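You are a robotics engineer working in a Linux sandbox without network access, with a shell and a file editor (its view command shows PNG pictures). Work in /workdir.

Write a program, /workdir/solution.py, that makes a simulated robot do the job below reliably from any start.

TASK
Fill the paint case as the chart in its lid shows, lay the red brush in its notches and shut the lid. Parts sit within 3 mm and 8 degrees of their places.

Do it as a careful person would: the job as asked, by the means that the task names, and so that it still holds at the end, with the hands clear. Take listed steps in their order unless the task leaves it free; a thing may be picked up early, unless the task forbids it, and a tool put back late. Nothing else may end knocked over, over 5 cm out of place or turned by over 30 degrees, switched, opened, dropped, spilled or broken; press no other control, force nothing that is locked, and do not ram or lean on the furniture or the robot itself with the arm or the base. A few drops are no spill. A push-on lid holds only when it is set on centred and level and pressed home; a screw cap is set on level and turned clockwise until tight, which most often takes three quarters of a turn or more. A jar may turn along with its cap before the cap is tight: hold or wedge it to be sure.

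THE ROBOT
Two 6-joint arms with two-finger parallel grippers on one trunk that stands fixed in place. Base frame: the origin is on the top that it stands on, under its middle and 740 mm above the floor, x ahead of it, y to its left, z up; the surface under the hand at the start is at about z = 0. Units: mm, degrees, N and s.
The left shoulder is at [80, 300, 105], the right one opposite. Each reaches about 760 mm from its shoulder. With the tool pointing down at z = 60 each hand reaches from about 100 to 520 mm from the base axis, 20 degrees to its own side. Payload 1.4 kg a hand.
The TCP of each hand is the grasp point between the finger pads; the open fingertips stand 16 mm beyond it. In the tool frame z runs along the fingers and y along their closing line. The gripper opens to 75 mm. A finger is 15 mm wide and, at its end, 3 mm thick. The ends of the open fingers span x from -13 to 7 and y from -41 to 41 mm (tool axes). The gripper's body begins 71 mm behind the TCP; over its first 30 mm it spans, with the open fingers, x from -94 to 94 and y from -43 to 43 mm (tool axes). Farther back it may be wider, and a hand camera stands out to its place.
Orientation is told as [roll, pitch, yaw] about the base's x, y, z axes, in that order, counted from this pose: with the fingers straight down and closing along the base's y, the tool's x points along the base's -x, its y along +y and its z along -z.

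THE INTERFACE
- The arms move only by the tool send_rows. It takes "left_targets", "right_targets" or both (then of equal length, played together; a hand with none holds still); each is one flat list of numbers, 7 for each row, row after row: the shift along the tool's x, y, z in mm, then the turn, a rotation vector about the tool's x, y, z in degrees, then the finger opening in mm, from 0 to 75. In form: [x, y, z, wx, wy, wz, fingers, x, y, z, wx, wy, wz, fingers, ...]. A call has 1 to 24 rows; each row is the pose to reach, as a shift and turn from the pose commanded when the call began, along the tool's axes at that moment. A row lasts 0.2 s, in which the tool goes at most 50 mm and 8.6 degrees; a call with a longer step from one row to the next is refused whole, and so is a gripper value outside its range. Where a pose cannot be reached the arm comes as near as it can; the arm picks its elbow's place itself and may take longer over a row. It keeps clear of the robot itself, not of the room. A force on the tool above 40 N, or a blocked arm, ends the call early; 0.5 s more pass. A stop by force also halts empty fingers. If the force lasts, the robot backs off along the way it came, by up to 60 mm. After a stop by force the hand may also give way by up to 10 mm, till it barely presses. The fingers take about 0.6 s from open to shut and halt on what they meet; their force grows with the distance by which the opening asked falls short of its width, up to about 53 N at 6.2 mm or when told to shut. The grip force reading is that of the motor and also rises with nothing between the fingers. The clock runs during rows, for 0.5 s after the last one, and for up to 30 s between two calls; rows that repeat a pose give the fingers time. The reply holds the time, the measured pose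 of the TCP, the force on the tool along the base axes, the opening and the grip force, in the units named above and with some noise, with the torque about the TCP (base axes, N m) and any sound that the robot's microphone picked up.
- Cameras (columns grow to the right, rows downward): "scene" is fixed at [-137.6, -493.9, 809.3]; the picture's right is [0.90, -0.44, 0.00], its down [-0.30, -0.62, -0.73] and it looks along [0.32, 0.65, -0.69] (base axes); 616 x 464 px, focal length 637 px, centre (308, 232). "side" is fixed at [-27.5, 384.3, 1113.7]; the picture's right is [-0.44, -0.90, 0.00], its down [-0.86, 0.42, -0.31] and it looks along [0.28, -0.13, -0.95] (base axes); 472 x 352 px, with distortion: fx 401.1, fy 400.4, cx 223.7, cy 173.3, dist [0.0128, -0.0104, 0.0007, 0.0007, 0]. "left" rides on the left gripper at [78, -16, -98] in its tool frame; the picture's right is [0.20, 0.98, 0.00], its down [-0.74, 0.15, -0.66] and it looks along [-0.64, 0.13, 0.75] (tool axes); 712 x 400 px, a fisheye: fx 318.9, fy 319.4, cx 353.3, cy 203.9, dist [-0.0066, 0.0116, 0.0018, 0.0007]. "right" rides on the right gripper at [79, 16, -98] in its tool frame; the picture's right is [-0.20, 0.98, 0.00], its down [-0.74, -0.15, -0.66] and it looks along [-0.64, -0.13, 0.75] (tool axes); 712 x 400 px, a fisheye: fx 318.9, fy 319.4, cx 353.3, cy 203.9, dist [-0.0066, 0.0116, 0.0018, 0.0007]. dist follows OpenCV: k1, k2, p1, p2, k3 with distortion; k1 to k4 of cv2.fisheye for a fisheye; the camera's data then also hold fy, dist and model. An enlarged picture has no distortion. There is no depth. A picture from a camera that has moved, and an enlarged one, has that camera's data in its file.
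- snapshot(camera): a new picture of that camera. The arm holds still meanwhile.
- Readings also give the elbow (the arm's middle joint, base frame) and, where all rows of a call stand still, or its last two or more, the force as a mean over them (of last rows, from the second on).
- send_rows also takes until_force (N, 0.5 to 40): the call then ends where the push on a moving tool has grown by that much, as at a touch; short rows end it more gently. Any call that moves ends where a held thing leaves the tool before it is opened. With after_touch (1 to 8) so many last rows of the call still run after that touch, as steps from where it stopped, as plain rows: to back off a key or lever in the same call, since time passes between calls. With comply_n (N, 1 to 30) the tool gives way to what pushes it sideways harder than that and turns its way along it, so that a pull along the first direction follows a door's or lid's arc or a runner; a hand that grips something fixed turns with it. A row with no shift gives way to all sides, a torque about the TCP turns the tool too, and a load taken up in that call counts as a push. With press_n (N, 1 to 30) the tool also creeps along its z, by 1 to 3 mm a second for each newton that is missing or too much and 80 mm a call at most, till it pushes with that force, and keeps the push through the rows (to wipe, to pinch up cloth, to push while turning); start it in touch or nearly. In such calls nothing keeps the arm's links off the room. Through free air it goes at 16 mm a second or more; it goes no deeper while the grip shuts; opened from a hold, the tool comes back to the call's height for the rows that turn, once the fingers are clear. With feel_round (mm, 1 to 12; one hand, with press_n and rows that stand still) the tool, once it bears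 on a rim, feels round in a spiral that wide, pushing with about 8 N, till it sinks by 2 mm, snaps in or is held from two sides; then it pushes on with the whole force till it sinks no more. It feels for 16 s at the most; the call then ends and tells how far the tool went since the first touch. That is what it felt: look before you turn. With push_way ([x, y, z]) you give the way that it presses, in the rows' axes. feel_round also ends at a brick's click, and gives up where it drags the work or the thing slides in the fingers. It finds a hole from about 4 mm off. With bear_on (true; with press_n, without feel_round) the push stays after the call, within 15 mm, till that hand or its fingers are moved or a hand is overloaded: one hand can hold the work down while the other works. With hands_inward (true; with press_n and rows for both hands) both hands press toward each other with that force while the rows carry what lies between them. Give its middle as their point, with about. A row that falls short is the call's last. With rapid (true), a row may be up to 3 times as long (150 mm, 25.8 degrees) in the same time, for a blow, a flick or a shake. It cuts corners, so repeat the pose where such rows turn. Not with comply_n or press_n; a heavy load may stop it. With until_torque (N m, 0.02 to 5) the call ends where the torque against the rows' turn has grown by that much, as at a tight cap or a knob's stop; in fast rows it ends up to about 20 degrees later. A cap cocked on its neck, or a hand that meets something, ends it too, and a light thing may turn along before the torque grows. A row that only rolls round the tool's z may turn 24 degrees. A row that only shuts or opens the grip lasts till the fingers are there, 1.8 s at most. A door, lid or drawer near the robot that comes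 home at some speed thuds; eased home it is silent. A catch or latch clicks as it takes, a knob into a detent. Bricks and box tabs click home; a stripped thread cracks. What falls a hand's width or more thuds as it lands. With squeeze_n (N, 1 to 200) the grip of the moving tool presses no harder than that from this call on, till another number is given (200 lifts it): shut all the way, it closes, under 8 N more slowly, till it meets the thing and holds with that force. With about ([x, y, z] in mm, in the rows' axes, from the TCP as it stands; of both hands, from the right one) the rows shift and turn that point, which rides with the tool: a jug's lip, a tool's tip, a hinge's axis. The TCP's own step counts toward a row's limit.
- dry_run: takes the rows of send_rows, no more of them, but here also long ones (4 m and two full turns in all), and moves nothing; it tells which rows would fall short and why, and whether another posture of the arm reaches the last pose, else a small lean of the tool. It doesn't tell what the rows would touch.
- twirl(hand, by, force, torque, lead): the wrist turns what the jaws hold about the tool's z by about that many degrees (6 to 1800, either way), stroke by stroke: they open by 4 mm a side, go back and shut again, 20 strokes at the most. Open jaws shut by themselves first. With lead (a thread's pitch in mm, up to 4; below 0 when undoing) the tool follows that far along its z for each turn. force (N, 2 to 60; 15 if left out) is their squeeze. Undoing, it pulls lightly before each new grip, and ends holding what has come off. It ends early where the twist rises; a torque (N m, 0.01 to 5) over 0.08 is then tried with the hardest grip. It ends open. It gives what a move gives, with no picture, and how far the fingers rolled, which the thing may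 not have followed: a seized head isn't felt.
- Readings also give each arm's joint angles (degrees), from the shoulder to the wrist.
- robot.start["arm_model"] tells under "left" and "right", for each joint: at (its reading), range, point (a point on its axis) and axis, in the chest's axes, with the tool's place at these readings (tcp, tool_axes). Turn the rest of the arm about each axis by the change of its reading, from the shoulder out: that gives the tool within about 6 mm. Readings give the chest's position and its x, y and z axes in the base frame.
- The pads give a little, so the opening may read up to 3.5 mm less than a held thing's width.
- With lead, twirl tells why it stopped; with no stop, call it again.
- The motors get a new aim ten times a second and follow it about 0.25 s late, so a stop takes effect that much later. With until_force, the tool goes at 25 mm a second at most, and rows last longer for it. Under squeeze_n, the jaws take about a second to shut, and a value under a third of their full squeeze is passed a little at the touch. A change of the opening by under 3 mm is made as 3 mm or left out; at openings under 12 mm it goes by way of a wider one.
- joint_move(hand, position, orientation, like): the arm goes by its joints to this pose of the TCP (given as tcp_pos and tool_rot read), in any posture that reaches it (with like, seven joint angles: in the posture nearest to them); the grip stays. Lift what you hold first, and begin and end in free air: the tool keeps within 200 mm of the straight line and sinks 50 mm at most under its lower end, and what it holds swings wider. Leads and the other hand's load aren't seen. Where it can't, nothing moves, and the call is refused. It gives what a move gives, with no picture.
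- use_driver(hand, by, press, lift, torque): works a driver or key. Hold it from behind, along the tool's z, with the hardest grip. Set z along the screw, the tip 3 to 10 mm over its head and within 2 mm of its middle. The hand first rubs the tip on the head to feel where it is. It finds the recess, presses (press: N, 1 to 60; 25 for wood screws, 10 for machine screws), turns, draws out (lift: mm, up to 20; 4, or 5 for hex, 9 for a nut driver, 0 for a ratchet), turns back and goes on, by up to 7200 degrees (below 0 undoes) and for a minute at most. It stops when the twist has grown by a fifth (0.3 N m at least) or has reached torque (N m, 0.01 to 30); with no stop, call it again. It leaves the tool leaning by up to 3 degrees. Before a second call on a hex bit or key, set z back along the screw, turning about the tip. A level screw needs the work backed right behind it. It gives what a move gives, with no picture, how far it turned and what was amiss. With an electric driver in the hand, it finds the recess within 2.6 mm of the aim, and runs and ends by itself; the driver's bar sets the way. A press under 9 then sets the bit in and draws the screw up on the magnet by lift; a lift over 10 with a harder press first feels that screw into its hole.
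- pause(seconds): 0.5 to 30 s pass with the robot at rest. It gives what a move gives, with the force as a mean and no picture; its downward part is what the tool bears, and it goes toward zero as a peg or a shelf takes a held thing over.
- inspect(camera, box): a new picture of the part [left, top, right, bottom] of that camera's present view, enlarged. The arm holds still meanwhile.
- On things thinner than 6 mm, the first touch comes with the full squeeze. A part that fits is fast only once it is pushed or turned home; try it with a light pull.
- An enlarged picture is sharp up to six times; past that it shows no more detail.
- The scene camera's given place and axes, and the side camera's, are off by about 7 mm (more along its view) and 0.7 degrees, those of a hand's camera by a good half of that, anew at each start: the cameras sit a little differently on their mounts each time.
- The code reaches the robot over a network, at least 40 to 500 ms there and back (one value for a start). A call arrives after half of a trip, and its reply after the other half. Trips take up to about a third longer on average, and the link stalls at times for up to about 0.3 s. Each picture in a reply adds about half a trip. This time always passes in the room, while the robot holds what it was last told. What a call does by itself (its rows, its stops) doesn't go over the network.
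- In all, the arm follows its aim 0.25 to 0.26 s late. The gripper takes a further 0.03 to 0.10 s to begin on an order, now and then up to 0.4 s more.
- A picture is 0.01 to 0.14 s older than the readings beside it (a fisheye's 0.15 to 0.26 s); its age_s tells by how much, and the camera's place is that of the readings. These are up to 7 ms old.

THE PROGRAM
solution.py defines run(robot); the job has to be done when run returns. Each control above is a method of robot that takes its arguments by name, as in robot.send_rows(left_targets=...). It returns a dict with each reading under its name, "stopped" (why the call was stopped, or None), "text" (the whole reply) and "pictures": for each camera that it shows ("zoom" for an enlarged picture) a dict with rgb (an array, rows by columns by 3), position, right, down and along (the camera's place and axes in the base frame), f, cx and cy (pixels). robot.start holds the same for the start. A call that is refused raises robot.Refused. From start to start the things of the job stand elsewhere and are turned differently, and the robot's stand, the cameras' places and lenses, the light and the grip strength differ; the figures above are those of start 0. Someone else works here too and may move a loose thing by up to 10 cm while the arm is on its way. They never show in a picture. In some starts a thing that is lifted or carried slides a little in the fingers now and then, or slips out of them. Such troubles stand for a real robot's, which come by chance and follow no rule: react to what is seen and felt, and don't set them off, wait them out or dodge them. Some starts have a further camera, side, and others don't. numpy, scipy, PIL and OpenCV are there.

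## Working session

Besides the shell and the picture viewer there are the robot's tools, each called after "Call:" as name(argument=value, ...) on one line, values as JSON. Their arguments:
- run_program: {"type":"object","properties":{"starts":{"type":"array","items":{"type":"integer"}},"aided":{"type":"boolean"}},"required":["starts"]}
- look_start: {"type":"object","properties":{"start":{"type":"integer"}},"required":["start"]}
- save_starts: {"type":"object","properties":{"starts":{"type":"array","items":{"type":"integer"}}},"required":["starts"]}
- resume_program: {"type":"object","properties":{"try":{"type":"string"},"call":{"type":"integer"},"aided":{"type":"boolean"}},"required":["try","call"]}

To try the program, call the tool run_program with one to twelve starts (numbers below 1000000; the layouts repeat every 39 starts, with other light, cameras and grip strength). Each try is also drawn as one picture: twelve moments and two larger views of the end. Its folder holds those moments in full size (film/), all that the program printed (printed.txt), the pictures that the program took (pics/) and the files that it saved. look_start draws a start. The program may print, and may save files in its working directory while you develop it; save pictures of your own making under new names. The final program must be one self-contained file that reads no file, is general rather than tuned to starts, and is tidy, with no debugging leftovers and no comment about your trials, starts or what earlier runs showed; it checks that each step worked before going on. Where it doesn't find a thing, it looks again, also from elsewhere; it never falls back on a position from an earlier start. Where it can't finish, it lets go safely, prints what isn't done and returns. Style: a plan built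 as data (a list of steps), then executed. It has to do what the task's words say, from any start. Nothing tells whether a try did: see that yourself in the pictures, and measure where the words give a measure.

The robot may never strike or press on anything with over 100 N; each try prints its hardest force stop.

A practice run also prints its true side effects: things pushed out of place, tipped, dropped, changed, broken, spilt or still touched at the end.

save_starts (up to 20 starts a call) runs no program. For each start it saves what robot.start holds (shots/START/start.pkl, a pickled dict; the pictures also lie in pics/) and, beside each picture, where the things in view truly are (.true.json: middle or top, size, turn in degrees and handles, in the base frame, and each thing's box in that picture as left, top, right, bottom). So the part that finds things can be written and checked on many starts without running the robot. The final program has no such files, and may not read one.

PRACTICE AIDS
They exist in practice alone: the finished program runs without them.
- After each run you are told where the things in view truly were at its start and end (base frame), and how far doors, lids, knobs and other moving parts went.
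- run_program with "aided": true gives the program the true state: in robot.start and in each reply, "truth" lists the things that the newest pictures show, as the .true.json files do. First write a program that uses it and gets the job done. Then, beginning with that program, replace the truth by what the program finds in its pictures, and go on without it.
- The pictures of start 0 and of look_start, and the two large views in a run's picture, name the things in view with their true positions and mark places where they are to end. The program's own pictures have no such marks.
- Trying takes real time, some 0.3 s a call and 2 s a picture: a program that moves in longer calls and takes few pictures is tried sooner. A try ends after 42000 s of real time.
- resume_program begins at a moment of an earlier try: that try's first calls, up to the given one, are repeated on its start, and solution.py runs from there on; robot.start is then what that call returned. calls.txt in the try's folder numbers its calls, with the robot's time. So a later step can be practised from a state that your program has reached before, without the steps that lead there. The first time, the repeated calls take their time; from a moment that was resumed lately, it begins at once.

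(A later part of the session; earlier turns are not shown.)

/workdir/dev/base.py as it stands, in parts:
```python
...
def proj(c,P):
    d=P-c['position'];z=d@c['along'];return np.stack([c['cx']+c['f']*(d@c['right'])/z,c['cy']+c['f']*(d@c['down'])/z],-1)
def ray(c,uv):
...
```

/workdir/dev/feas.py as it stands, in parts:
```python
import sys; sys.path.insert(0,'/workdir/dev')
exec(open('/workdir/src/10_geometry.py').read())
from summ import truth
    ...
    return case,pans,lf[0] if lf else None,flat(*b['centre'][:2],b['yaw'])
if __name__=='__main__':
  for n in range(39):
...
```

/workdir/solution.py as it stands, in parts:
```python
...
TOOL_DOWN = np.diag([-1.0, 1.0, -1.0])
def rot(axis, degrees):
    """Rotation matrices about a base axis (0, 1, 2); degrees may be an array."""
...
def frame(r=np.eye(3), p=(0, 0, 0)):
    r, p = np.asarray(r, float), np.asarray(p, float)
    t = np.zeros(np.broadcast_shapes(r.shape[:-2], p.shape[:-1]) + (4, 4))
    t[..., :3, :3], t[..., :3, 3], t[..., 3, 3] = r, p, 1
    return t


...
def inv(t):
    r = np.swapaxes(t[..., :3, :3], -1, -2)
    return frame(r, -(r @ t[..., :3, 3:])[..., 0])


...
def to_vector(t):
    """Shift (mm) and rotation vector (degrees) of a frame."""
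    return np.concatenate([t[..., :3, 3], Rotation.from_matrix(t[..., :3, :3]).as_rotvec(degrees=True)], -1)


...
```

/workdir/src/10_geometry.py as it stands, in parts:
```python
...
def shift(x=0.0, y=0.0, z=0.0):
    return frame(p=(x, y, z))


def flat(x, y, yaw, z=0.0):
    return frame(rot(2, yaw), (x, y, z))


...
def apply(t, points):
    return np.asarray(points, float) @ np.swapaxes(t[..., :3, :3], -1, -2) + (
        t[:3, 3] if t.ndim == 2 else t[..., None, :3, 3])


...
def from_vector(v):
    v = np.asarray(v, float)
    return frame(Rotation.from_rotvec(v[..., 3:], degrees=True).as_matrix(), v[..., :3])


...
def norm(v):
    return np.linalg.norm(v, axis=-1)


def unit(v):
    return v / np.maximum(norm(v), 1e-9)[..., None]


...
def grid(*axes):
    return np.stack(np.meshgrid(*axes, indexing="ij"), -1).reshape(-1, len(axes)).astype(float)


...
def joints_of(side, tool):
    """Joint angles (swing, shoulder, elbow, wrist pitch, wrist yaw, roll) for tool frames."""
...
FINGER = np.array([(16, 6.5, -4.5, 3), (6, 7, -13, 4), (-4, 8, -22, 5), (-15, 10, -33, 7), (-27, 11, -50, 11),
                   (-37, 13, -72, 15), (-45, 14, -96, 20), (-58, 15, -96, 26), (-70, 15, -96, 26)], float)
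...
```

Call:
run_program(starts=[6], aided=true)

```text
start 6: the program ran to its end; ended at 191 s after 168 calls; force stops 0; side effects: none; picture: runs/009_start6/film.png
truly, at the start (base frame, mm): paint case middle [340.0, 14.0, 9.0], turned -93.0 degrees; paint pan middle [188.0, -160.0, 8.0], turned 174.0 degrees; paint pan middle [180.0, -280.0, 8.0], turned 32.0 degrees; paint pan middle [316.0, 381.0, 8.0], turned -136.0 degrees; paint pan middle [478.0, -220.0, 8.0], turned -1.0 degrees; paint pan middle [246.0, 270.0, 8.0], turned 34.0 degrees; paint pan middle [164.0, 49.0, 8.0], turned -73.0 degrees; paint pan middle [385.0, 355.0, 8.0], turned 11.0 degrees; paint pan middle [255.0, -441.0, 8.0], turned 90.0 degrees; paint pan middle [480.0, -379.0, 8.0], turned -138.0 degrees; paint pan middle [278.0, -235.0, 8.0], turned 24.0 degrees; paint pan middle [421.0, 206.0, 8.0], turned 77.0 degrees; paint pan middle [303.0, 231.0, 8.0], turned -7.0 degrees; watercolour brush middle [374.0, -275.0, 18.0], turned -125.0 degrees; brush rest middle [374.0, -275.0, 10.0], turned -125.0 degrees; leaflet middle [588.0, 235.0, 133.0], turned -85.0 degrees
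truly, at the end (base frame, mm): paint case middle [304.0, -15.0, 9.0], turned -74.0 degrees; paint pan middle [188.0, -160.0, 8.0], turned 174.0 degrees; paint pan middle [180.0, -280.0, 8.0], turned 32.0 degrees; paint pan middle [316.0, 381.0, 8.0], turned -136.0 degrees; paint pan middle [478.0, -220.0, 8.0], turned -1.0 degrees; paint pan middle [246.0, 270.0, 8.0], turned 34.0 degrees; paint pan middle [164.0, 49.0, 8.0], turned -73.0 degrees; paint pan middle [385.0, 355.0, 8.0], turned 11.0 degrees; paint pan middle [255.0, -441.0, 8.0], turned 90.0 degrees; paint pan middle [480.0, -379.0, 8.0], turned -138.0 degrees; paint pan middle [278.0, -235.0, 8.0], turned 24.0 degrees; paint pan middle [421.0, 206.0, 8.0], turned 77.0 degrees; paint pan middle [303.0, 231.0, 8.0], turned -7.0 degrees; watercolour brush middle [374.0, -275.0, 18.0], turned -125.0 degrees; leaflet middle [588.0, 235.0, 133.0], turned -85.0 degrees; brush rest middle [374.0, -275.0, 10.0], turned -125.0 degrees
truly, parts that move: paint case lid turns from 0 (shut) to 112 (open) degrees: 112 at the start, -0 to 112 on the way, -0 at the end
 94.0, 42.7]
left 0 -1 [333.01  14.42  45.  ] [340.4, -4.8, 53.9] [44.9, 28.3, 0.0, 84.6, 54.9, 94.0, 42.7]
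left 0 -1 [332.01  14.42  45.  ] [340.2, -4.8, 54.1] [45.0, 27.8, 0.0, 85.3, 54.2, 94.2, 42.7]
left 1 0.5 [332.01  14.92  45.  ] [340.2, -4.8, 54.1] [45.0, 27.8, 0.0, 85.3, 54.2, 94.2, 42.7]
left 1 0.5 [332.01  15.42  45.  ] [340.2, -4.8, 54.1] [45.0, 27.8, 0.0, 85.3, 54.2, 94.2, 42.7]
left 1 0.5 [332.01  15.92  45.  ] [340.5, -4.5, 54.1] [44.9, 27.8, 0.0, 85.3, 54.2, 94.2, 42.7]
left 1 0.5 [332.01  16.42  45.  ] [340.5, -4.4, 54.1] [44.9, 27.8, 0.0, 85.3, 54.2, 94.2, 42.7]
left 1 1 [332.01  17.42  45.  ] [340.3, -3.6, 54.3] [44.9, 27.5, 0.0, 85.8, 53.9, 94.2, 42.7]
left 1 1 [332.01  18.42  45.  ] [340.0, -2.9, 54.3] [44.8, 27.3, 0.0, 86.0, 53.8, 94.2, 42.7]
left 1 -0.5 [332.01  17.92  45.  ] [340.0, -2.8, 54.2] [44.8, 27.3, 0.0, 86.1, 53.8, 94.2, 42.7]
left 1 -0.5 [332.01  17.42  45.  ] [340.0, -2.9, 54.1] [44.8, 27.5, 0.0, 85.8, 54.1, 94.2, 42.7]
left 1 -0.5 [332.01  16.92  45.  ] [340.0, -2.9, 54.0] [44.8, 27.5, 0.0, 85.8, 54.1, 94.2, 42.7]
left 1 -0.5 [332.01  16.42  45.  ] [339.9, -3.1, 53.9] [44.8, 27.7, 0.0, 85.6, 54.2, 94.2, 42.7]
left 1 -1 [332.01  15.42  45.  ] [339.8, -3.1, 53.6] [44.8, 27.7, 0.0, 85.6, 54.2, 94.2, 42.7]
left 1 -1 [332.01  14.42  45.  ] [339.9, -3.3, 53.6] [44.9, 28.0, 0.0, 85.2, 54.6, 94.2, 42.7]
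left 2 0.5 [332.01  14.42  45.5 ] [339.9, -3.3, 53.6] [44.9, 28.0, 0.0, 85.2, 54.6, 94.2, 42.7]
left 2 0.5 [332.01  14.42  46.  ] [339.8, -3.4, 53.8] [44.9, 27.9, 0.0, 85.2, 54.7, 94.4, 42.7]
left 2 0.5 [332.01  14.42  46.5 ] [339.8, -3.4, 53.8] [45.0, 27.9, 0.0, 85.2, 54.7, 94.4, 42.7]
left 2 0.5 [332.01  14.42  47.  ] [339.3, 0.1, 53.5] [44.9, 28.1, 0.0, 84.9, 55.6, 95.0, 42.4]
left 2 1 [332.01  14.42  48.  ] [338.1, 2.8, 53.0] [44.9, 28.1, 0.0, 84.9, 56.2, 95.4, 42.3]
left 2 1 [332.01  14.42  49.  ] [336.9, 5.7, 52.4] [44.9, 28.2, 0.0, 84.9, 56.8, 95.7, 42.2]
left 2 -0.5 [332.01  14.42  48.5 ] [335.6, 8.4, 51.8] [44.9, 28.3, 0.0, 84.8, 57.6, 96.0, 42.1]
left 2 -0.5 [332.01  14.42  48.  ] [334.9, 9.3, 51.8] [44.9, 28.3, 0.0, 84.8, 57.8, 96.1, 42.0]
left 2 -0.5 [332.01  14.42  47.5 ] [334.9, 9.2, 51.6] [44.9, 28.4, 0.0, 84.8, 57.8, 96.1, 42.0]
left 2 -0.5 [332.01  14.42  47.  ] [335.0, 9.4, 51.4] [44.9, 28.3, 0.0, 85.0, 57.7, 96.1, 42.0]
left 2 -1 [332.01  14.42  46.  ] [335.0, 9.4, 51.4] [44.9, 28.3, 0.0, 85.0, 57.7, 96.1, 42.0]
left 2 -1 [332.01  14.42  45.  ] [335.0, 9.1, 51.2] [44.9, 28.3, 0.0, 85.0, 57.6, 96.1, 42.0]
[30.]
```

```bash
cd /workdir; d=$(ls -d runs/* | tail -1); head -26 $d/printed.txt | cut -c1-200; python3 - <<E
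import pickle,cv2,numpy as np
log=pickle.load(open('$d/log.pkl','rb'))
ims=[cv2.resize(l['pic']['rgb'],(356,356),interpolation=cv2.INTER_AREA) for l in log if l['tag'] in('view','brush','leaf')]
ims=ims[:8]+ims[14:20]+ims[-6:]
cv2.imwrite('view/m.png',np.vstack([np.hstack(ims[i:i+5]) for i in range(0,20,5)])[...,::-1])
E
```

```text
right 0 0.5 [332.51  14.42  45.  ] [330.9, 16.9, 46.2] [47.8, 33.6, 0.0, 77.8, 61.8, 97.3, 50.2]
right 0 0.5 [333.01  14.42  45.  ] [331.1, 16.8, 46.0] [47.7, 33.7, 0.0, 77.8, 61.8, 97.3, 50.1]
right 0 0.5 [333.51  14.42  45.  ] [331.1, 16.8, 46.0] [47.7, 33.7, 0.0, 77.8, 61.8, 97.3, 50.1]
right 0 0.5 [334.01  14.42  45.  ] [331.1, 15.8, 47.0] [47.6, 33.7, 0.0, 77.5, 62.2, 97.1, 49.8]
right 0 1 [335.01  14.42  45.  ] [332.3, 16.0, 46.4] [47.5, 33.9, 0.0, 77.3, 62.2, 97.1, 49.6]
right 0 1 [336.01  14.42  45.  ] [333.4, 15.7, 46.8] [47.4, 34.1, 0.0, 77.0, 62.4, 97.1, 49.5]
right 0 -0.5 [335.51  14.42  45.  ] [333.4, 15.7, 46.8] [47.4, 34.1, 0.0, 76.9, 62.4, 97.1, 49.5]
right 0 -0.5 [335.01  14.42  45.  ] [333.3, 15.7, 46.5] [47.4, 34.0, 0.0, 77.2, 62.2, 97.1, 49.5]
right 0 -0.5 [334.51  14.42  45.  ] [333.1, 15.9, 46.1] [47.4, 34.1, 0.0, 77.1, 62.2, 97.1, 49.5]
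right 0 -0.5 [334.01  14.42  45.  ] [332.7, 16.1, 46.0] [47.4, 34.0, 0.0, 77.2, 62.2, 97.1, 49.6]
right 0 -1 [333.01  14.42  45.  ] [331.7, 16.1, 45.4] [47.6, 34.0, 0.0, 77.4, 62.1, 97.1, 49.7]
right 0 -1 [332.01  14.42  45.  ] [330.7, 16.3, 44.7] [47.7, 33.9, 0.0, 77.8, 61.9, 97.1, 49.8]
right 1 0.5 [332.01  14.92  45.  ] [330.7, 16.2, 44.6] [47.7, 33.9, 0.0, 77.8, 61.9, 97.1, 49.8]
right 1 0.5 [332.01  15.42  45.  ] [330.6, 16.2, 44.7] [47.7, 33.9, 0.0, 77.8, 61.9, 97.1, 49.8]
right 1 0.5 [332.01  15.92  45.  ] [329.5, 16.3, 45.1] [47.8, 33.9, 0.0, 77.7, 62.2, 97.1, 50.0]
right 1 0.5 [332.01  16.42  45.  ] [328.2, 15.8, 46.1] [47.9, 33.9, 0.0, 77.4, 62.8, 97.1, 50.0]
right 1 1 [332.01  17.42  45.  ] [327.7, 16.2, 46.1] [48.0, 34.2, 0.0, 77.0, 63.2, 97.1, 50.2]
right 1 1 [332.01  18.42  45.  ] [327.0, 16.5, 46.3] [48.0, 34.2, 0.0, 77.0, 63.3, 97.1, 50.3]
right 1 -0.5 [332.01  17.92  45.  ] [327.2, 16.5, 46.4] [48.0, 34.3, 0.0, 76.8, 63.5, 97.1, 50.3]
right 1 -0.5 [332.01  17.42  45.  ] [327.7, 16.5, 46.2] [48.0, 34.2, 0.0, 76.9, 63.2, 97.1, 50.3]
right 1 -0.5 [332.01  16.92  45.  ] [327.6, 16.5, 46.1] [48.0, 34.2, 0.0, 76.9, 63.2, 97.1, 50.3]
right 1 -0.5 [332.01  16.42  45.  ] [328.2, 16.9, 45.4] [47.9, 34.2, 0.0, 77.2, 62.8, 97.1, 50.3]
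right 1 -1 [332.01  15.42  45.  ] [328.4, 16.7, 45.5] [47.9, 34.1, 0.0, 77.2, 62.8, 97.1, 50.2]
right 1 -1 [332.01  14.42  45.  ] [329.5, 16.8, 44.6] [47.8, 33.9, 0.0, 77.7, 62.1, 97.1, 50.1]
right 2 0.5 [332.01  14.42  45.5 ] [329.3, 16.2, 45.2] [47.8, 33.8, 0.0, 77.8, 62.1, 97.1, 49.9]
right 2 0.5 [332.01  14.42  46.  ] [329.1, 16.3, 45.4] [47.8, 33.8, 0.0, 77.8, 62.2, 97.0, 49.9]
```

View /workdir/view/m.png

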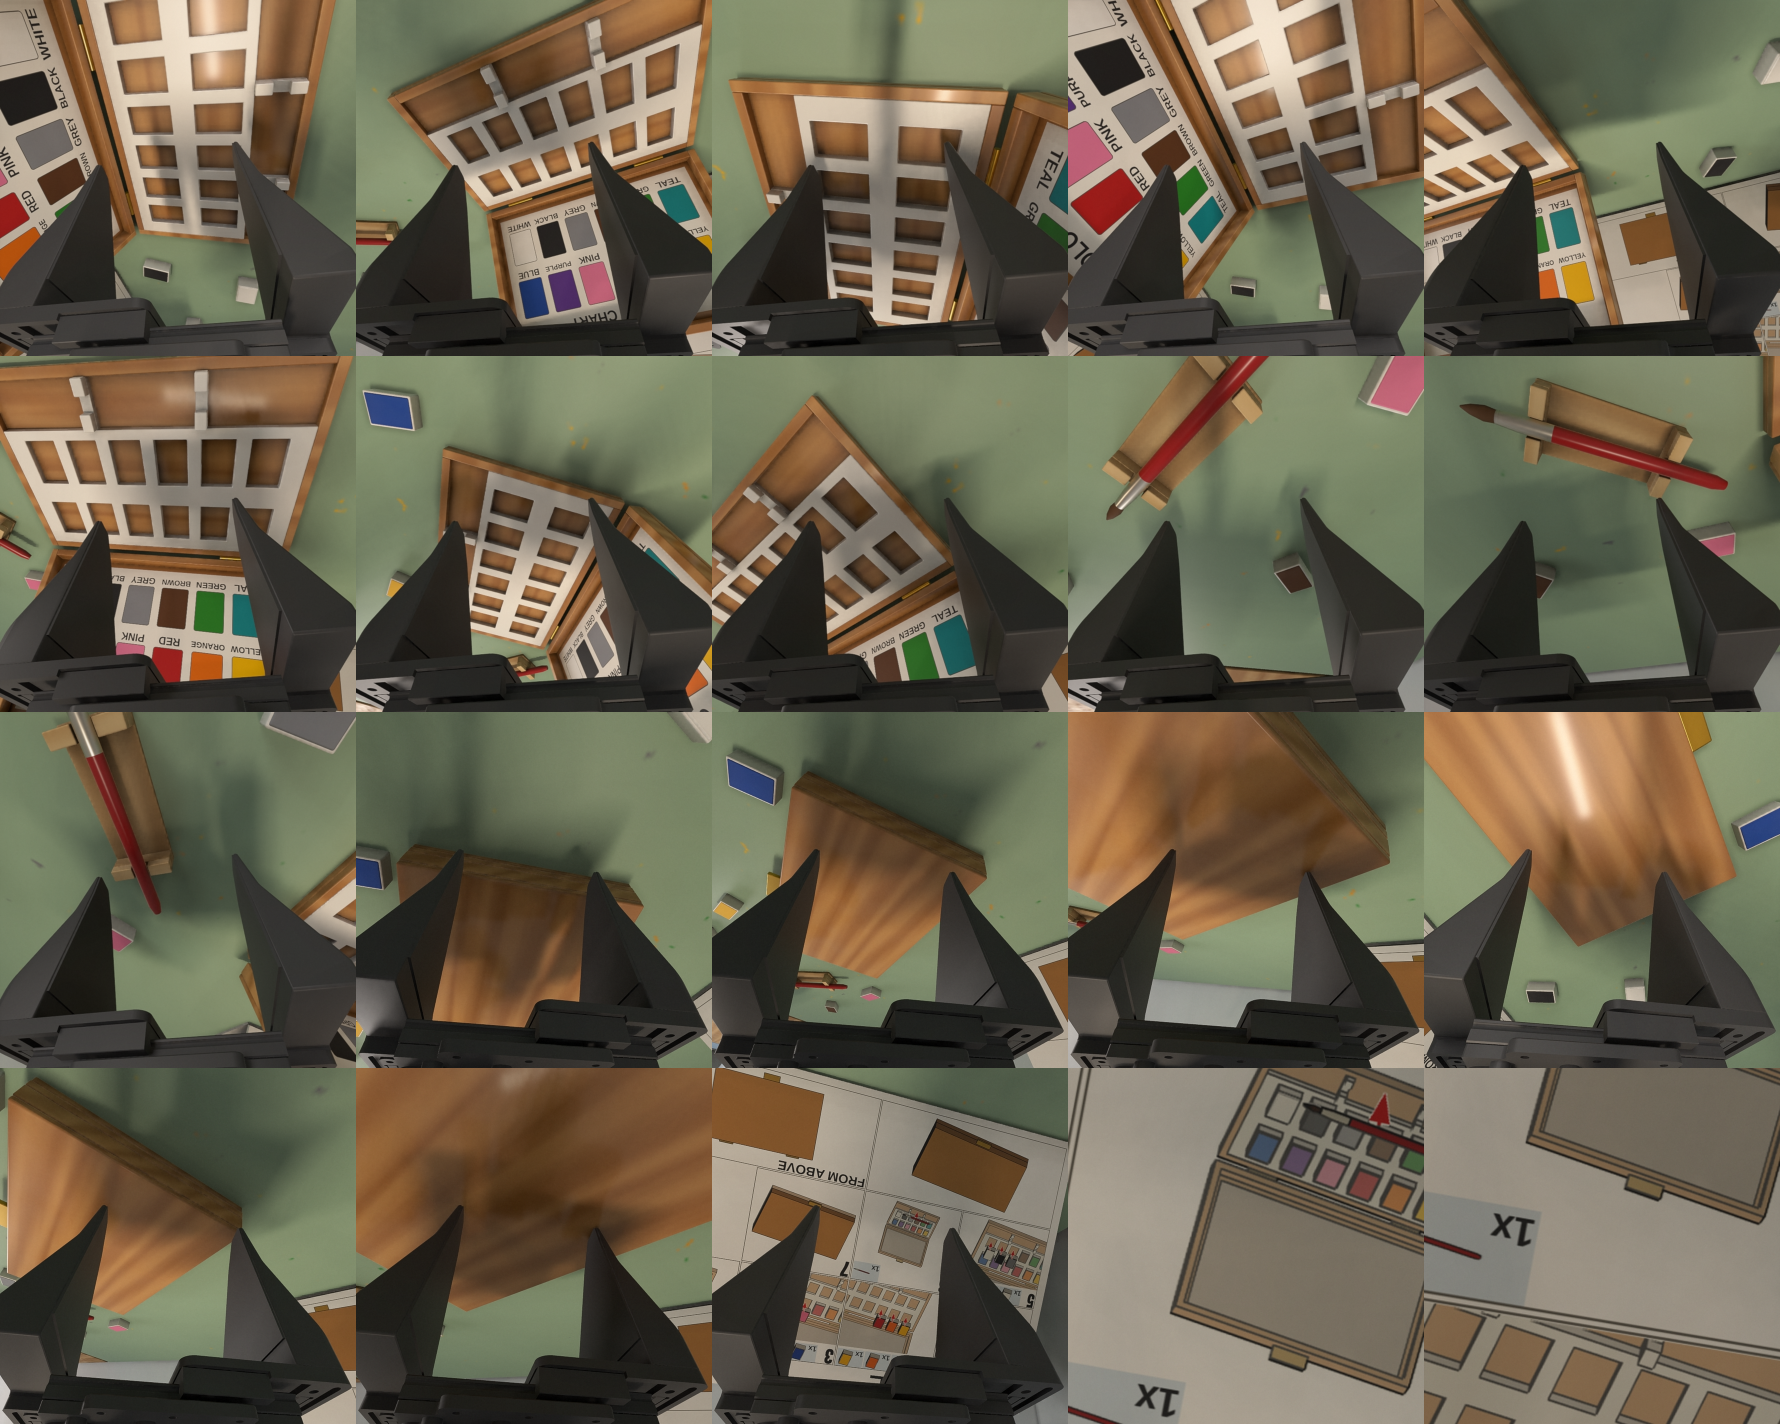

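```bash
cd /workdir; d=$(ls -d runs/* | tail -1); python3 - <<E
import pickle,numpy as np
exec(open('solution.py').read())
log=pickle.load(open('$d/log.pkl','rb'))
for i,l in enumerate(log):
    if l['tag']=='step': continue
    r=l['r'];c=[t['centre'][:2]+[t['yaw']] for t in r['truth'] if t['name']=='paint case'];lid=[t['now'] for t in r['truth'] if t['name']=='paint case lid']
    h=l['cam'];a=r[h+'_tool_rot'];T=frame(rot(2,a[2])@rot(1,a[1])@rot(0,a[0])@TOOL_DOWN,r[h+'_tcp_pos'])
    print(i,h,r['clock'],c,lid,r[h+'_tcp_pos'],a,np.round(to_vector(inv(l['cmd'][h])@T),1))
E
```

```text
0 right 5.3 [[340.0, 14.0, -93.0]] [112.0] [345.4, -5.1, 97.8] [-9.7, 7.2, 92.2] [-0.3  0.2 -1.3 -0.3 -0.3  0.6]
1 right 10.2 [[340.0, 14.0, -93.0]] [112.0] [292.0, -14.6, 112.6] [5.6, -4.5, -11.3] [-0.2  0.2 -0.   0.2  0.2 -0.4]
2 right 13.4 [[305.0, -72.0, -82.0]] [112.0] [307.4, 10.6, 47.0] [-6.8, 12.3, -69.9] [-1.8 -0.3  1.5  0.1 -0.5 -0.3]
3 right 21.1 [[305.0, -72.0, -82.0]] [112.0] [346.4, -45.7, 111.1] [-6.2, 7.8, 87.7] [-1.3  0.9 -0.7 -0.2 -0.1  0.2]
4 right 25.9 [[305.0, -72.0, -82.0]] [112.0] [280.7, 79.9, 85.9] [5.5, -16.8, 0.2] [ 0.6  0.1  0.  -0.1  0.5 -0.5]
5 right 28.1 [[305.0, -72.0, -82.0]] [112.0] [289.5, -49.0, 94.8] [-7.0, 3.9, 17.4] [ 0.   0.6 -1.6 -0.1  0.   0.4]
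6 right 32.3 [[305.0, -72.0, -82.0]] [112.0] [284.3, 50.1, 107.4] [-4.7, 9.3, -54.6] [-1.5 -0.8 -0.8  0.1 -0.2 -0.2]
7 right 34.7 [[305.0, -72.0, -82.0]] [112.0] [284.9, 37.6, 73.2] [-0.9, 13.3, -21.1] [-0.2 -0.7 -0.3 -0.  -0.2  0.5]
8 right 37.1 [[305.0, -72.0, -82.0]] [112.0] [301.8, -23.7, 91.3] [-6.3, 12.0, -69.0] [-0.6 -0.   1.   0.3 -0.2 -0.2]
9 right 44.8 [[305.0, -72.0, -82.0]] [112.0] [340.6, -68.6, 130.6] [-7.3, 7.1, 94.0] [ 0.2  0.4  1.  -0.3  0.1  0.3]
10 right 52.5 [[305.0, -72.0, -82.0]] [112.0] [260.6, 87.3, 95.8] [-4.2, 0.3, -58.0] [-1.1 -0.2 -0.7  0.1 -0.3 -0.3]
11 right 55.5 [[305.0, -72.0, -82.0]] [112.0] [256.3, 20.5, 81.3] [3.3, 9.1, -5.3] [-0.4  0.5  2.2  0.2 -0.2  0.4]
12 right 59.7 [[305.0, -72.0, -82.0]] [112.0] [319.2, -73.7, 53.6] [2.5, -7.4, 74.1] [ 0.2 -0.4  0.7  0.2  0.4  0.3]
13 right 64.0 [[305.0, -72.0, -82.0]] [112.0] [289.7, 52.7, 74.8] [-9.0, -14.2, -8.9] [-1.   0.5 -0.4 -0.4  0.2 -0.2]
38 right 105.0 [[311.0, -69.0, -85.0]] [] [410.6, -301.6, 54.9] [-0.3, -0.3, -64.7] [-0.6 -0.6  0.1  0.3 -0.3 -0.3]
39 right 108.4 [[311.0, -69.0, -85.0]] [] [398.9, -291.3, 58.9] [-0.1, 0.0, -5.5] [-0.2  0.9  1.1  0.1  0.   0.5]
40 right 111.4 [[304.0, -15.0, -74.0]] [] [375.5, -232.4, 50.1] [-2.1, 1.4, 54.2] [ 4.2 -6.8 -0.1  2.1  1.4  0.8]
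41 left 119.9 [[304.0, -15.0, -74.0]] [-0.0] [261.1, 98.2, 52.7] [2.9, 5.2, -74.4] [ 0.6 -0.5  0.5  0.4  0.2 -0.2]
42 left 121.9 [[304.0, -15.0, -74.0]] [-0.0] [263.2, 97.9, 95.7] [-4.6, -10.4, -62.7] [ 1.2  1.5 -0.3 -0.4  0.5  0.3]
43 left 123.7 [[304.0, -15.0, -74.0]] [-0.0] [311.3, 43.4, 58.4] [-6.9, -22.1, -44.3] [ 6.3 -2.5 -7.  -0.2  1.3 -0.4]
44 left 127.4 [[304.0, -15.0, -74.0]] [-0.0] [264.0, 22.3, 75.1] [-5.3, 9.1, 17.1] [-0.9 -0.6  0.5 -0.2 -0.4  0.2]
45 left 129.0 [[304.0, -15.0, -74.0]] [-0.0] [316.6, 76.9, 88.6] [-2.2, 1.9, 24.1] [-0.6 -1.9  0.9  0.1 -0.  -0.2]
46 left 130.6 [[304.0, -15.0, -74.0]] [-0.0] [314.7, 26.3, 96.5] [-8.9, -9.0, 37.3] [ 0.4  0.4  0.5 -0.3  0.4  0.3]
47 left 133.2 [[304.0, -15.0, -74.0]] [-0.0] [251.6, -4.6, 96.4] [2.0, -13.5, -9.3] [ 1.2  0.3 -0.5  0.2  0.4 -0.3]
48 left 137.2 [[304.0, -15.0, -74.0]] [-0.0] [348.6, 73.5, 96.3] [-6.5, -1.2, -79.5] [-1.3 -0.7  0.6 -0.3 -0.4 -0. ]
49 left 139.0 [[304.0, -15.0, -74.0]] [-0.0] [286.6, 50.8, 81.9] [0.4, -11.3, -61.0] [ 1.1 -0.3  0.5  0.7  0.2  0.1]
50 left 141.4 [[304.0, -15.0, -74.0]] [-0.0] [266.0, 97.2, 67.7] [-3.6, -4.0, -16.5] [-0.4  1.6  1.4 -0.3 -0.1  0.5]
51 left 144.3 [[304.0, -15.0, -74.0]] [-0.0] [322.5, 27.0, 102.4] [6.6, -5.5, -50.9] [-0.  -0.7  1.1  0.2 -0.  -0.2]
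52 left 148.7 [[304.0, -15.0, -74.0]] [-0.0] [292.3, 11.8, 108.9] [-8.6, 10.1, 61.1] [ 0.1  0.6  0.5 -0.2  0.   0.3]
53 left 153.5 [[304.0, -15.0, -74.0]] [-0.0] [291.5, 104.2, 75.9] [-3.9, -17.0, -53.9] [ 1.   0.2  0.  -0.5  0.4 -0.1]
54 left 155.8 [[304.0, -15.0, -74.0]] [-0.0] [319.4, -23.8, 53.0] [-1.8, -11.9, -34.2] [10.6 14.6 -7.5 -3.8  2.1  0.9]
55 left 190.8 [[304.0, -15.0, -74.0]] [] [466.2, 236.6, 189.1] [0.3, -25.0, 5.2] [ 0.1  2.2  0.9 -0.4  0.  -0.2]
56 left 190.8 [[304.0, -15.0, -74.0]] [] [466.2, 236.6, 189.1] [0.3, -25.0, 5.2] [ 0.1  2.2  0.9 -0.4  0.  -0.2]
57 left 190.8 [[304.0, -15.0, -74.0]] [] [466.2, 236.6, 189.1] [0.3, -25.0, 5.2] [ 0.1  2.2  0.9 -0.4  0.  -0.2]
```

```bash
cd /workdir
cat > src/30_picture.py <<'E'


# ---------------------------------------------------------------------------
# Pictures and edge fitting
# ---------------------------------------------------------------------------

class Picture:
    """An image with its lens; pose is the camera's frame (x right, y down, z along the view)."""

    def __init__(self, data):
        self.rgb = np.asarray(data["rgb"], np.float32)
        self.size = np.array(self.rgb.shape[1::-1])
        self.focal = np.array([data["f"], data.get("fy", data["f"])], float)
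        self.centre = np.array([data["cx"], data["cy"]], float) - 0.5
        self.model, self.dist = data.get("model"), data.get("dist")
        axes = np.column_stack([data["right"], data["down"], data["along"]])
        self.pose = frame(Rotation.from_matrix(axes).as_matrix(), data["position"])
        self.hidden = np.zeros(self.rgb.shape[:2], np.uint8)

    def project(self, points):
        """Pixels of points given in the camera's frame; points behind it land far outside."""
        depth = points[..., 2:]
        xy = points[..., :2] / np.maximum(depth, 1e-3)
        r = norm(xy)[..., None] + 1e-9
        if self.model == "fisheye":
            a = np.arctan(r)
            xy = xy / r * a * (1 + sum(k * a ** (2 * n + 2) for n, k in enumerate(self.dist)))
            depth = np.where(a < 1.13, depth, -1)
        elif self.model == "radial":
            r = np.minimum(r, 1.0)
            xy = xy * (1 + self.dist[0] * r ** 2 + self.dist[1] * r ** 4)
        return np.where(depth > 1, np.clip(xy * self.focal + self.centre, -2e4, 2e4), -2e4)

    def pixels(self, points):
        return self.project(apply(inv(self.pose), points))

    def rays(self, pixels):
        """Directions in the camera's frame."""
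        xy = (np.asarray(pixels, float) - self.centre) / self.focal
        if self.model == "fisheye":
            r = norm(xy)[..., None] + 1e-9
            a = r
            for _ in range(4):
                a = r / (1 + sum(k * a ** (2 * n + 2) for n, k in enumerate(self.dist)))
            xy = xy / r * np.tan(np.minimum(a, 1.5))
        return np.concatenate([xy, np.ones(xy.shape[:-1] + (1,))], -1)

    def on_plane(self, pixels, z):
        d = self.rays(pixels) @ self.pose[:3, :3].T
        return self.pose[:3, 3] + d * ((z - self.pose[2, 3]) / np.minimum(d[..., 2:], -1e-3))

    def shows(self, pixels, border=2, hidden=None):
        inside = ((pixels >= border) & (pixels < self.size - 1 - border)).all(-1)
        at = np.where(inside[..., None], pixels, 0).astype(int)
        return inside & ((self.hidden if hidden is None else hidden)[at[..., 1], at[..., 0]] == 0)

    def sample(self, pixels, image=None):
        image = self.rgb if image is None else image
        at = np.asarray(pixels, np.float32).reshape(-1, 2)
        rows = -(-len(at) // 1024)
        padded = np.zeros((max(rows, 1) * 1024, 2), np.float32)
        padded[:len(at)] = at
        values = cv2.remap(image, padded.reshape(-1, 1024, 2), None, cv2.INTER_LINEAR, borderMode=cv2.BORDER_REPLICATE)
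        return values.reshape((-1,) + image.shape[2:])[:len(at)].reshape(np.shape(pixels)[:-1] + image.shape[2:])

    def cover(self, mask, points, grow=0):
        """Paint the outline of a convex body, given by points in the camera's frame, into the mask."""
        pixels = self.project(points[points[:, 2] > 12])
        pixels = pixels[(np.abs(pixels) < 1.9e4).all(1)]
        if len(pixels) > 2:
            hull = cv2.convexHull(np.round(pixels).astype(np.int32))
            cv2.fillConvexPoly(mask, hull, 1)
            if grow:
                cv2.polylines(mask, [hull], True, 1, 2 * int(np.ceil(grow)))


def edge_points(a, b, outward, step):
    """Rows of point, direction and outward direction along a straight edge, short of its ends."""
    a, b = np.asarray(a, float), np.asarray(b, float)
    count = max(2, int(round(norm(b - a) / step)))
    points = a + np.outer((np.arange(count) + 1.0) / (count + 1), b - a)
    return np.hstack([points, np.tile(np.r_[unit(b - a), outward], (count, 1))])


def rectangle_edges(x, y, half, z, step, sign=1):
    rows = []
    for s in (-1, 1):
        rows.append(edge_points((x + s * half[0], y - half[1], z), (x + s * half[0], y + half[1], z), (s * sign, 0, 0), step))
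        rows.append(edge_points((x - half[0], y + s * half[1], z), (x + half[0], y + s * half[1], z), (0, s * sign, 0), step))
    return np.vstack(rows)


def edge_normals(picture, pose, edges):
    """Pixels of edge points under a pose (thing to camera), and unit normals there that point outward."""
    at = picture.project(apply(pose, edges[:, :3]))
    along = unit(picture.project(apply(pose, edges[:, :3] + 0.3 * edges[:, 3:6])) - at)
    outward = picture.project(apply(pose, edges[:, :3] + 0.3 * edges[:, 6:9])) - at
    normal = np.column_stack([-along[:, 1], along[:, 0]])
    return at, normal * np.sign((normal * outward).sum(1))[:, None]


def profiles(picture, at, normal, reach, image):
    """Values across each edge point, half a pixel apart, averaged a little along the edge."""
    offsets = np.arange(-np.ceil(reach) - 2, np.ceil(reach) + 2.1, 0.5)
    along = normal[:, ::-1] * (1, -1)
    across = at[:, None] + offsets[:, None] * normal[:, None]
    return offsets, sum(picture.sample(across + k * along[:, None], image) for k in (-1.5, 0, 1.5)) / 3


def best_step(offsets, strength, reach):
    """Where the strength peaks along each profile, nearer peaks preferred, and how strong it is there."""
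    peak = (strength[:, 1:-1] >= strength[:, :-2]) & (strength[:, 1:-1] > strength[:, 2:])
    near = np.exp(-0.5 * (offsets[1:-1] / reach) ** 2) * (np.abs(offsets[1:-1]) <= reach + 0.5)
    score = np.where(peak, strength[:, 1:-1] * near, 0)
    k, rows = score.argmax(1) + 1, np.arange(len(strength))
    left, middle, right = strength[rows, k - 1], strength[rows, k], strength[rows, k + 1]
    nudge = 0.5 * (left - right) / np.minimum(left - 2 * middle + right, -1e-6)
    return offsets[k] + 0.5 * np.clip(nudge, -1, 1), np.where(score.max(1) > 0, middle, 0)


def falling_edges(picture, at, normal, reach, image):
    """Offsets to where the image darkens outward, with a weight for each."""
    offsets, values = profiles(picture, at, normal, reach, image)
    fall = -ndimage.gaussian_filter1d(values, 2.0, axis=1, order=1)
    found, strength = best_step(offsets, fall, reach)
    return found, np.clip(strength / (0.022 * values.max(1) + 0.3) - 0.7, 0, 1)


def adjust(picture, pose, points, targets, normal, weight, scale, prior, stiffness):
    """Move the pose (thing to camera) so that the points fall on their edges, held lightly to the prior."""
    probes = from_vector(np.eye(6) * 0.01)
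    for _ in range(4):
        miss = ((picture.project(apply(pose, points)) - targets) * normal).sum(1)
        slopes = (((picture.project(apply(pose @ probes, points)) - targets) * normal).sum(2) - miss).T / 0.01
        w = weight / (1 + (miss / scale) ** 2) ** 2 / scale ** 2
        information = slopes.T @ (slopes * w[:, None]) + np.diag(stiffness)
        pull = slopes.T @ (w * miss) + stiffness * to_vector(inv(prior) @ pose)
        pose = pose @ from_vector(-np.linalg.solve(information, pull))
    return pose, ((picture.project(apply(pose, points)) - targets) * normal).sum(1), information
E
cat > dev/casefit0.py <<'E'
import sys,glob,pickle; sys.path.insert(0,'/workdir/dev')
for f in ['10_geometry','30_picture']: exec(open(f'/workdir/src/{f}.py').read())
np.set_printoptions(precision=2,suppress=True,linewidth=170)
log=pickle.load(open('/workdir/runs/009_start6/log.pkl','rb'))
def rpose(r,h):
    a=r[h+'_tool_rot'];return frame(rot(2,a[2])@rot(1,a[1])@rot(0,a[0])@TOOL_DOWN,r[h+'_tcp_pos'])
def hide_hand(p,T,w,grow=20):
    C=inv(p.pose)@T
    for s in(1,-1):
        for a,b in zip(FINGER,FINGER[1:]):
            pts=np.array([(x,s*(w/2+y),z) for z,f,bk,t in(a,b) for x in(f,bk) for y in(0,t)]);p.cover(p.hidden,apply(C,pts),grow)
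    p.cover(p.hidden,apply(C,grid((-96,15),(-60,60),(-55,-75))),grow)
def model(m):
    px,y0,y1,hx,hy,ix,iy0,iy1=m
    E=[rectangle_edges(px*(c-2.5),y,(hx,hy),10,5,-1) for y in(y0,y1) for c in range(6)]
    E+=[edge_points((-115,iy0,10),(-50,iy0,10),(0,-1,0),5),edge_points((-30,iy0,10),(30,iy0,10),(0,-1,0),5),edge_points((50,iy0,10),(115,iy0,10),(0,-1,0),5)]
    return np.vstack(E)
m0=np.array([35,43,-13,12.4,18.4,115,-39,73])
def fit(l,E,draw=None):
    p=Picture(l['pic']);r=l['r'];h=l['cam'];T=rpose(r,h);hide_hand(p,T,75)
    c=[t for t in r['truth'] if t['name']=='paint case'][0];case=flat(*c['centre'][:2],c['yaw'])@shift(0,2)
    img=p.rgb[...,2].copy();P0=inv(p.pose)@case;best=None
    for dx,dy in [(0,0),(8,0),(-8,0),(0,10),(0,-10),(8,10),(-8,-10),(8,-10),(-8,10)]:
        P=P0@shift(dx,dy)
        for reach in(30,20,14,10,6,4,3,3):
            at,n=edge_normals(p,P,E);ok=p.shows(at,4)
            d,w=falling_edges(p,at[ok],n[ok],reach,img)
            tg=at[ok]+d[:,None]*n[ok]
            P,miss,info=adjust(p,P,E[ok,:3],tg,n[ok],w,max(.7,reach/2.5),P0,1/np.array([15,15,10,5,5,5.])**2)
        sc=(w*(abs(miss)<1)).sum()
        if best is None or sc>best[0]: best=(sc,P,ok,tg,n[ok],w,miss)
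    return p,T,case,best
if __name__=='__main__':
    E=model(m0);res=[]
    for i,l in enumerate(log[:38]):
        p,T,case,(sc,P,ok,tg,n,w,miss)=fit(l,E)
        cam=case@inv(P);Tt=cam@inv(p.pose)@T
        print(i,int(sc),ok.sum(),'rms %.2f'%np.sqrt(np.average(np.minimum(miss**2,4),weights=w+1e-9)),to_vector(inv(T)@Tt),joints_of('right',T))
        res.append((p,P,ok,tg,n,w,T,case))
    pickle.dump([(r[1],r[6],r[7],r[0].pose) for r in res],open('/workdir/dev/fit6.pkl','wb'))
    use=[0,1,2,3,5,6,7,8,9,12]
    def resid(v):
        m=m0.copy();m[[1,2,3,4,6]]=v[:5];m[1]=43;Em=model(m);out=[]
        for k,i in enumerate(use):
            p,P,ok,tg,n,w,_,_=res[i]
            out.append(((p.project(apply(P@from_vector(v[5+6*k:11+6*k]),Em[ok,:3]))-tg)*n).sum(1)*w)
        return np.concatenate(out)
    s=least_squares(resid,np.r_[m0[[1,2,3,4,6]],np.zeros(6*len(use))],loss='cauchy',f_scale=.5);print(s.x[:5],np.median(abs(s.fun)))
E
python3 dev/casefit0.py
```

```text
0 267 278 rms 0.44 [2.02 3.33 2.38 1.66 0.45 1.13] [ 54.54  39.42  59.8   80.48 -12.06 -38.3 ]
1 287 296 rms 0.29 [-0.71  5.9   4.26  1.41 -1.26  0.67] [45.48 19.48 84.14 69.23 -0.68 56.51]
2 113 116 rms 0.41 [-1.09  9.99  3.1  -0.38 -1.41  1.13] [ 39.81  27.26  91.86  63.26  13.83 108.68]
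3 199 211 rms 0.47 [0.25 3.5  2.09 1.69 0.27 1.35] [ 49.82  35.12  63.65  83.56  -9.68 -38.11]
4 126 126 rms 0.13 [ 0.14  5.36  4.84  0.94 -1.14  1.02] [ 59.42  30.3   74.35  61.8  -11.43  57.05]
5 275 279 rms 0.34 [-3.02  6.19  2.89  1.42 -1.58  1.48] [46.1  30.65 73.6  82.53 -4.27 28.71]
6 182 182 rms 0.15 [-2.11  9.95  3.35 -0.21 -1.7   1.39] [ 47.45  31.94  69.83  80.93  10.06 101.43]
7 136 136 rms 0.16 [-2.91  8.33  3.61  0.65 -1.89  1.22] [45.88 39.77 66.14 80.22 11.86 66.24]
8 256 261 rms 0.26 [-0.16 10.46  3.02 -0.37 -1.6   1.08] [ 36.31  19.89  91.97  71.16  13.2  104.3 ]
9 206 218 rms 0.43 [2.22 2.78 2.29 1.59 0.57 1.7 ] [ 49.04  26.43  72.45  80.94 -10.17 -45.43]
10 180 180 rms 0.11 [-1.36 11.09  3.77 -0.51 -1.55  1.53] [ 56.58  37.16  62.08  84.46   2.02 114.51]
11 150 150 rms 0.16 [-2.63  6.58  3.78  1.2  -1.64  1.26] [48.99 30.88 77.29 74.47  9.31 54.34]
12 219 222 rms 0.30 [1.94 2.61 2.09 1.87 0.5  1.19] [ 42.06  20.85  95.27  58.93   6.04 -31.94]
13 237 237 rms 0.15 [-1.27  8.46  4.11  0.6  -1.66  1.53] [ 58.02  42.37  57.14  83.41 -16.51  68.47]
14 59 63 rms 0.34 [ 1.61  6.63  4.99  0.48 -3.58  0.91] [47.78 33.66 77.77 61.87 -7.32 50.21]
15 62 63 rms 0.16 [ 1.68  6.59  4.68  0.47 -3.6   0.89] [47.75 33.68 77.78 61.82 -7.31 50.08]
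16 62 63 rms 0.21 [ 1.68  6.59  4.74  0.48 -3.6   0.89] [47.72 33.75 77.68 61.92 -7.23 50.06]
17 58 64 rms 0.40 [ 0.51  6.34  4.08  0.69 -3.09  1.64] [47.63 33.68 77.56 62.21 -7.18 49.78]
18 61 63 rms 0.25 [ 1.04  6.06  4.49  0.63 -3.57  1.63] [47.53 33.93 77.31 62.19 -7.16 49.58]
19 62 64 rms 0.24 [ 0.7   5.86  4.41  0.56 -3.73  1.49] [47.36 34.1  76.94 62.44 -7.08 49.52]
20 63 64 rms 0.19 [ 0.69  5.87  4.4   0.57 -3.72  1.48] [47.36 34.1  76.94 62.44 -7.08 49.52]
21 59 63 rms 0.30 [ 0.69  5.95  4.78  0.56 -3.85  1.49] [47.35 34.02 77.15 62.24 -7.01 49.5 ]
22 60 63 rms 0.26 [ 0.63  5.72  4.92  0.55 -3.85  1.5 ] [47.41 34.11 77.09 62.29 -7.08 49.57]
23 59 63 rms 0.32 [ 0.48  5.62  5.02  0.56 -3.8   1.52] [47.47 34.09 77.15 62.26 -7.09 49.63]
24 59 64 rms 0.42 [-0.32  5.72  4.79  0.57 -3.72  1.53] [47.57 33.95 77.51 62.05 -7.1  49.73]
25 59 62 rms 0.33 [-0.22  5.41  4.38  0.71 -3.27  1.54] [47.65 33.92 77.72 61.93 -7.02 49.73]
26 59 64 rms 0.39 [ 0.06  5.48  4.56  0.67 -3.24  1.51] [47.64 33.9  77.77 61.9  -7.02 49.72]
27 61 64 rms 0.28 [-0.01  5.49  4.53  0.69 -3.2   1.5 ] [47.65 33.88 77.78 61.91 -7.02 49.73]
28 62 66 rms 0.28 [-0.52  5.63  4.37  0.73 -2.78  1.48] [47.79 33.93 77.6  62.29 -7.1  49.99]
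29 63 67 rms 0.39 [-0.88  5.82  4.05  0.85 -2.21  1.46] [47.87 33.89 77.44 62.77 -7.07 50.  ]
30 65 67 rms 0.30 [-1.25  5.54  3.85  0.9  -2.23  1.53] [47.94 34.17 77.   63.23 -7.06 50.21]
31 63 66 rms 0.27 [-1.45  5.34  3.8   0.92 -2.09  1.56] [48.03 34.11 77.05 63.26 -7.07 50.3 ]
32 60 66 rms 0.38 [-1.25  5.49  3.83  0.93 -2.14  1.54] [48.04 34.22 76.86 63.42 -7.14 50.32]
33 63 66 rms 0.36 [-0.94  5.72  4.16  0.9  -2.24  1.51] [47.99 34.16 76.99 63.2  -7.15 50.26]
34 63 66 rms 0.36 [-0.92  5.82  4.14  0.9  -2.23  1.5 ] [48.   34.15 77.04 63.17 -7.15 50.27]
35 63 67 rms 0.33 [-0.57  5.82  4.09  0.84 -2.46  1.46] [47.96 34.11 77.25 62.77 -7.1  50.3 ]
36 64 68 rms 0.33 [-0.43  5.95  4.07  0.83 -2.41  1.43] [47.92 34.1  77.24 62.79 -7.1  50.26]
37 61 64 rms 0.28 [-0.1   6.08  4.16  0.81 -2.65  1.44] [47.81 33.96 77.68 62.12 -7.05 50.1 ]
[995.39 -12.97  12.44  18.44 -38.89] 0.12494453094814857
```

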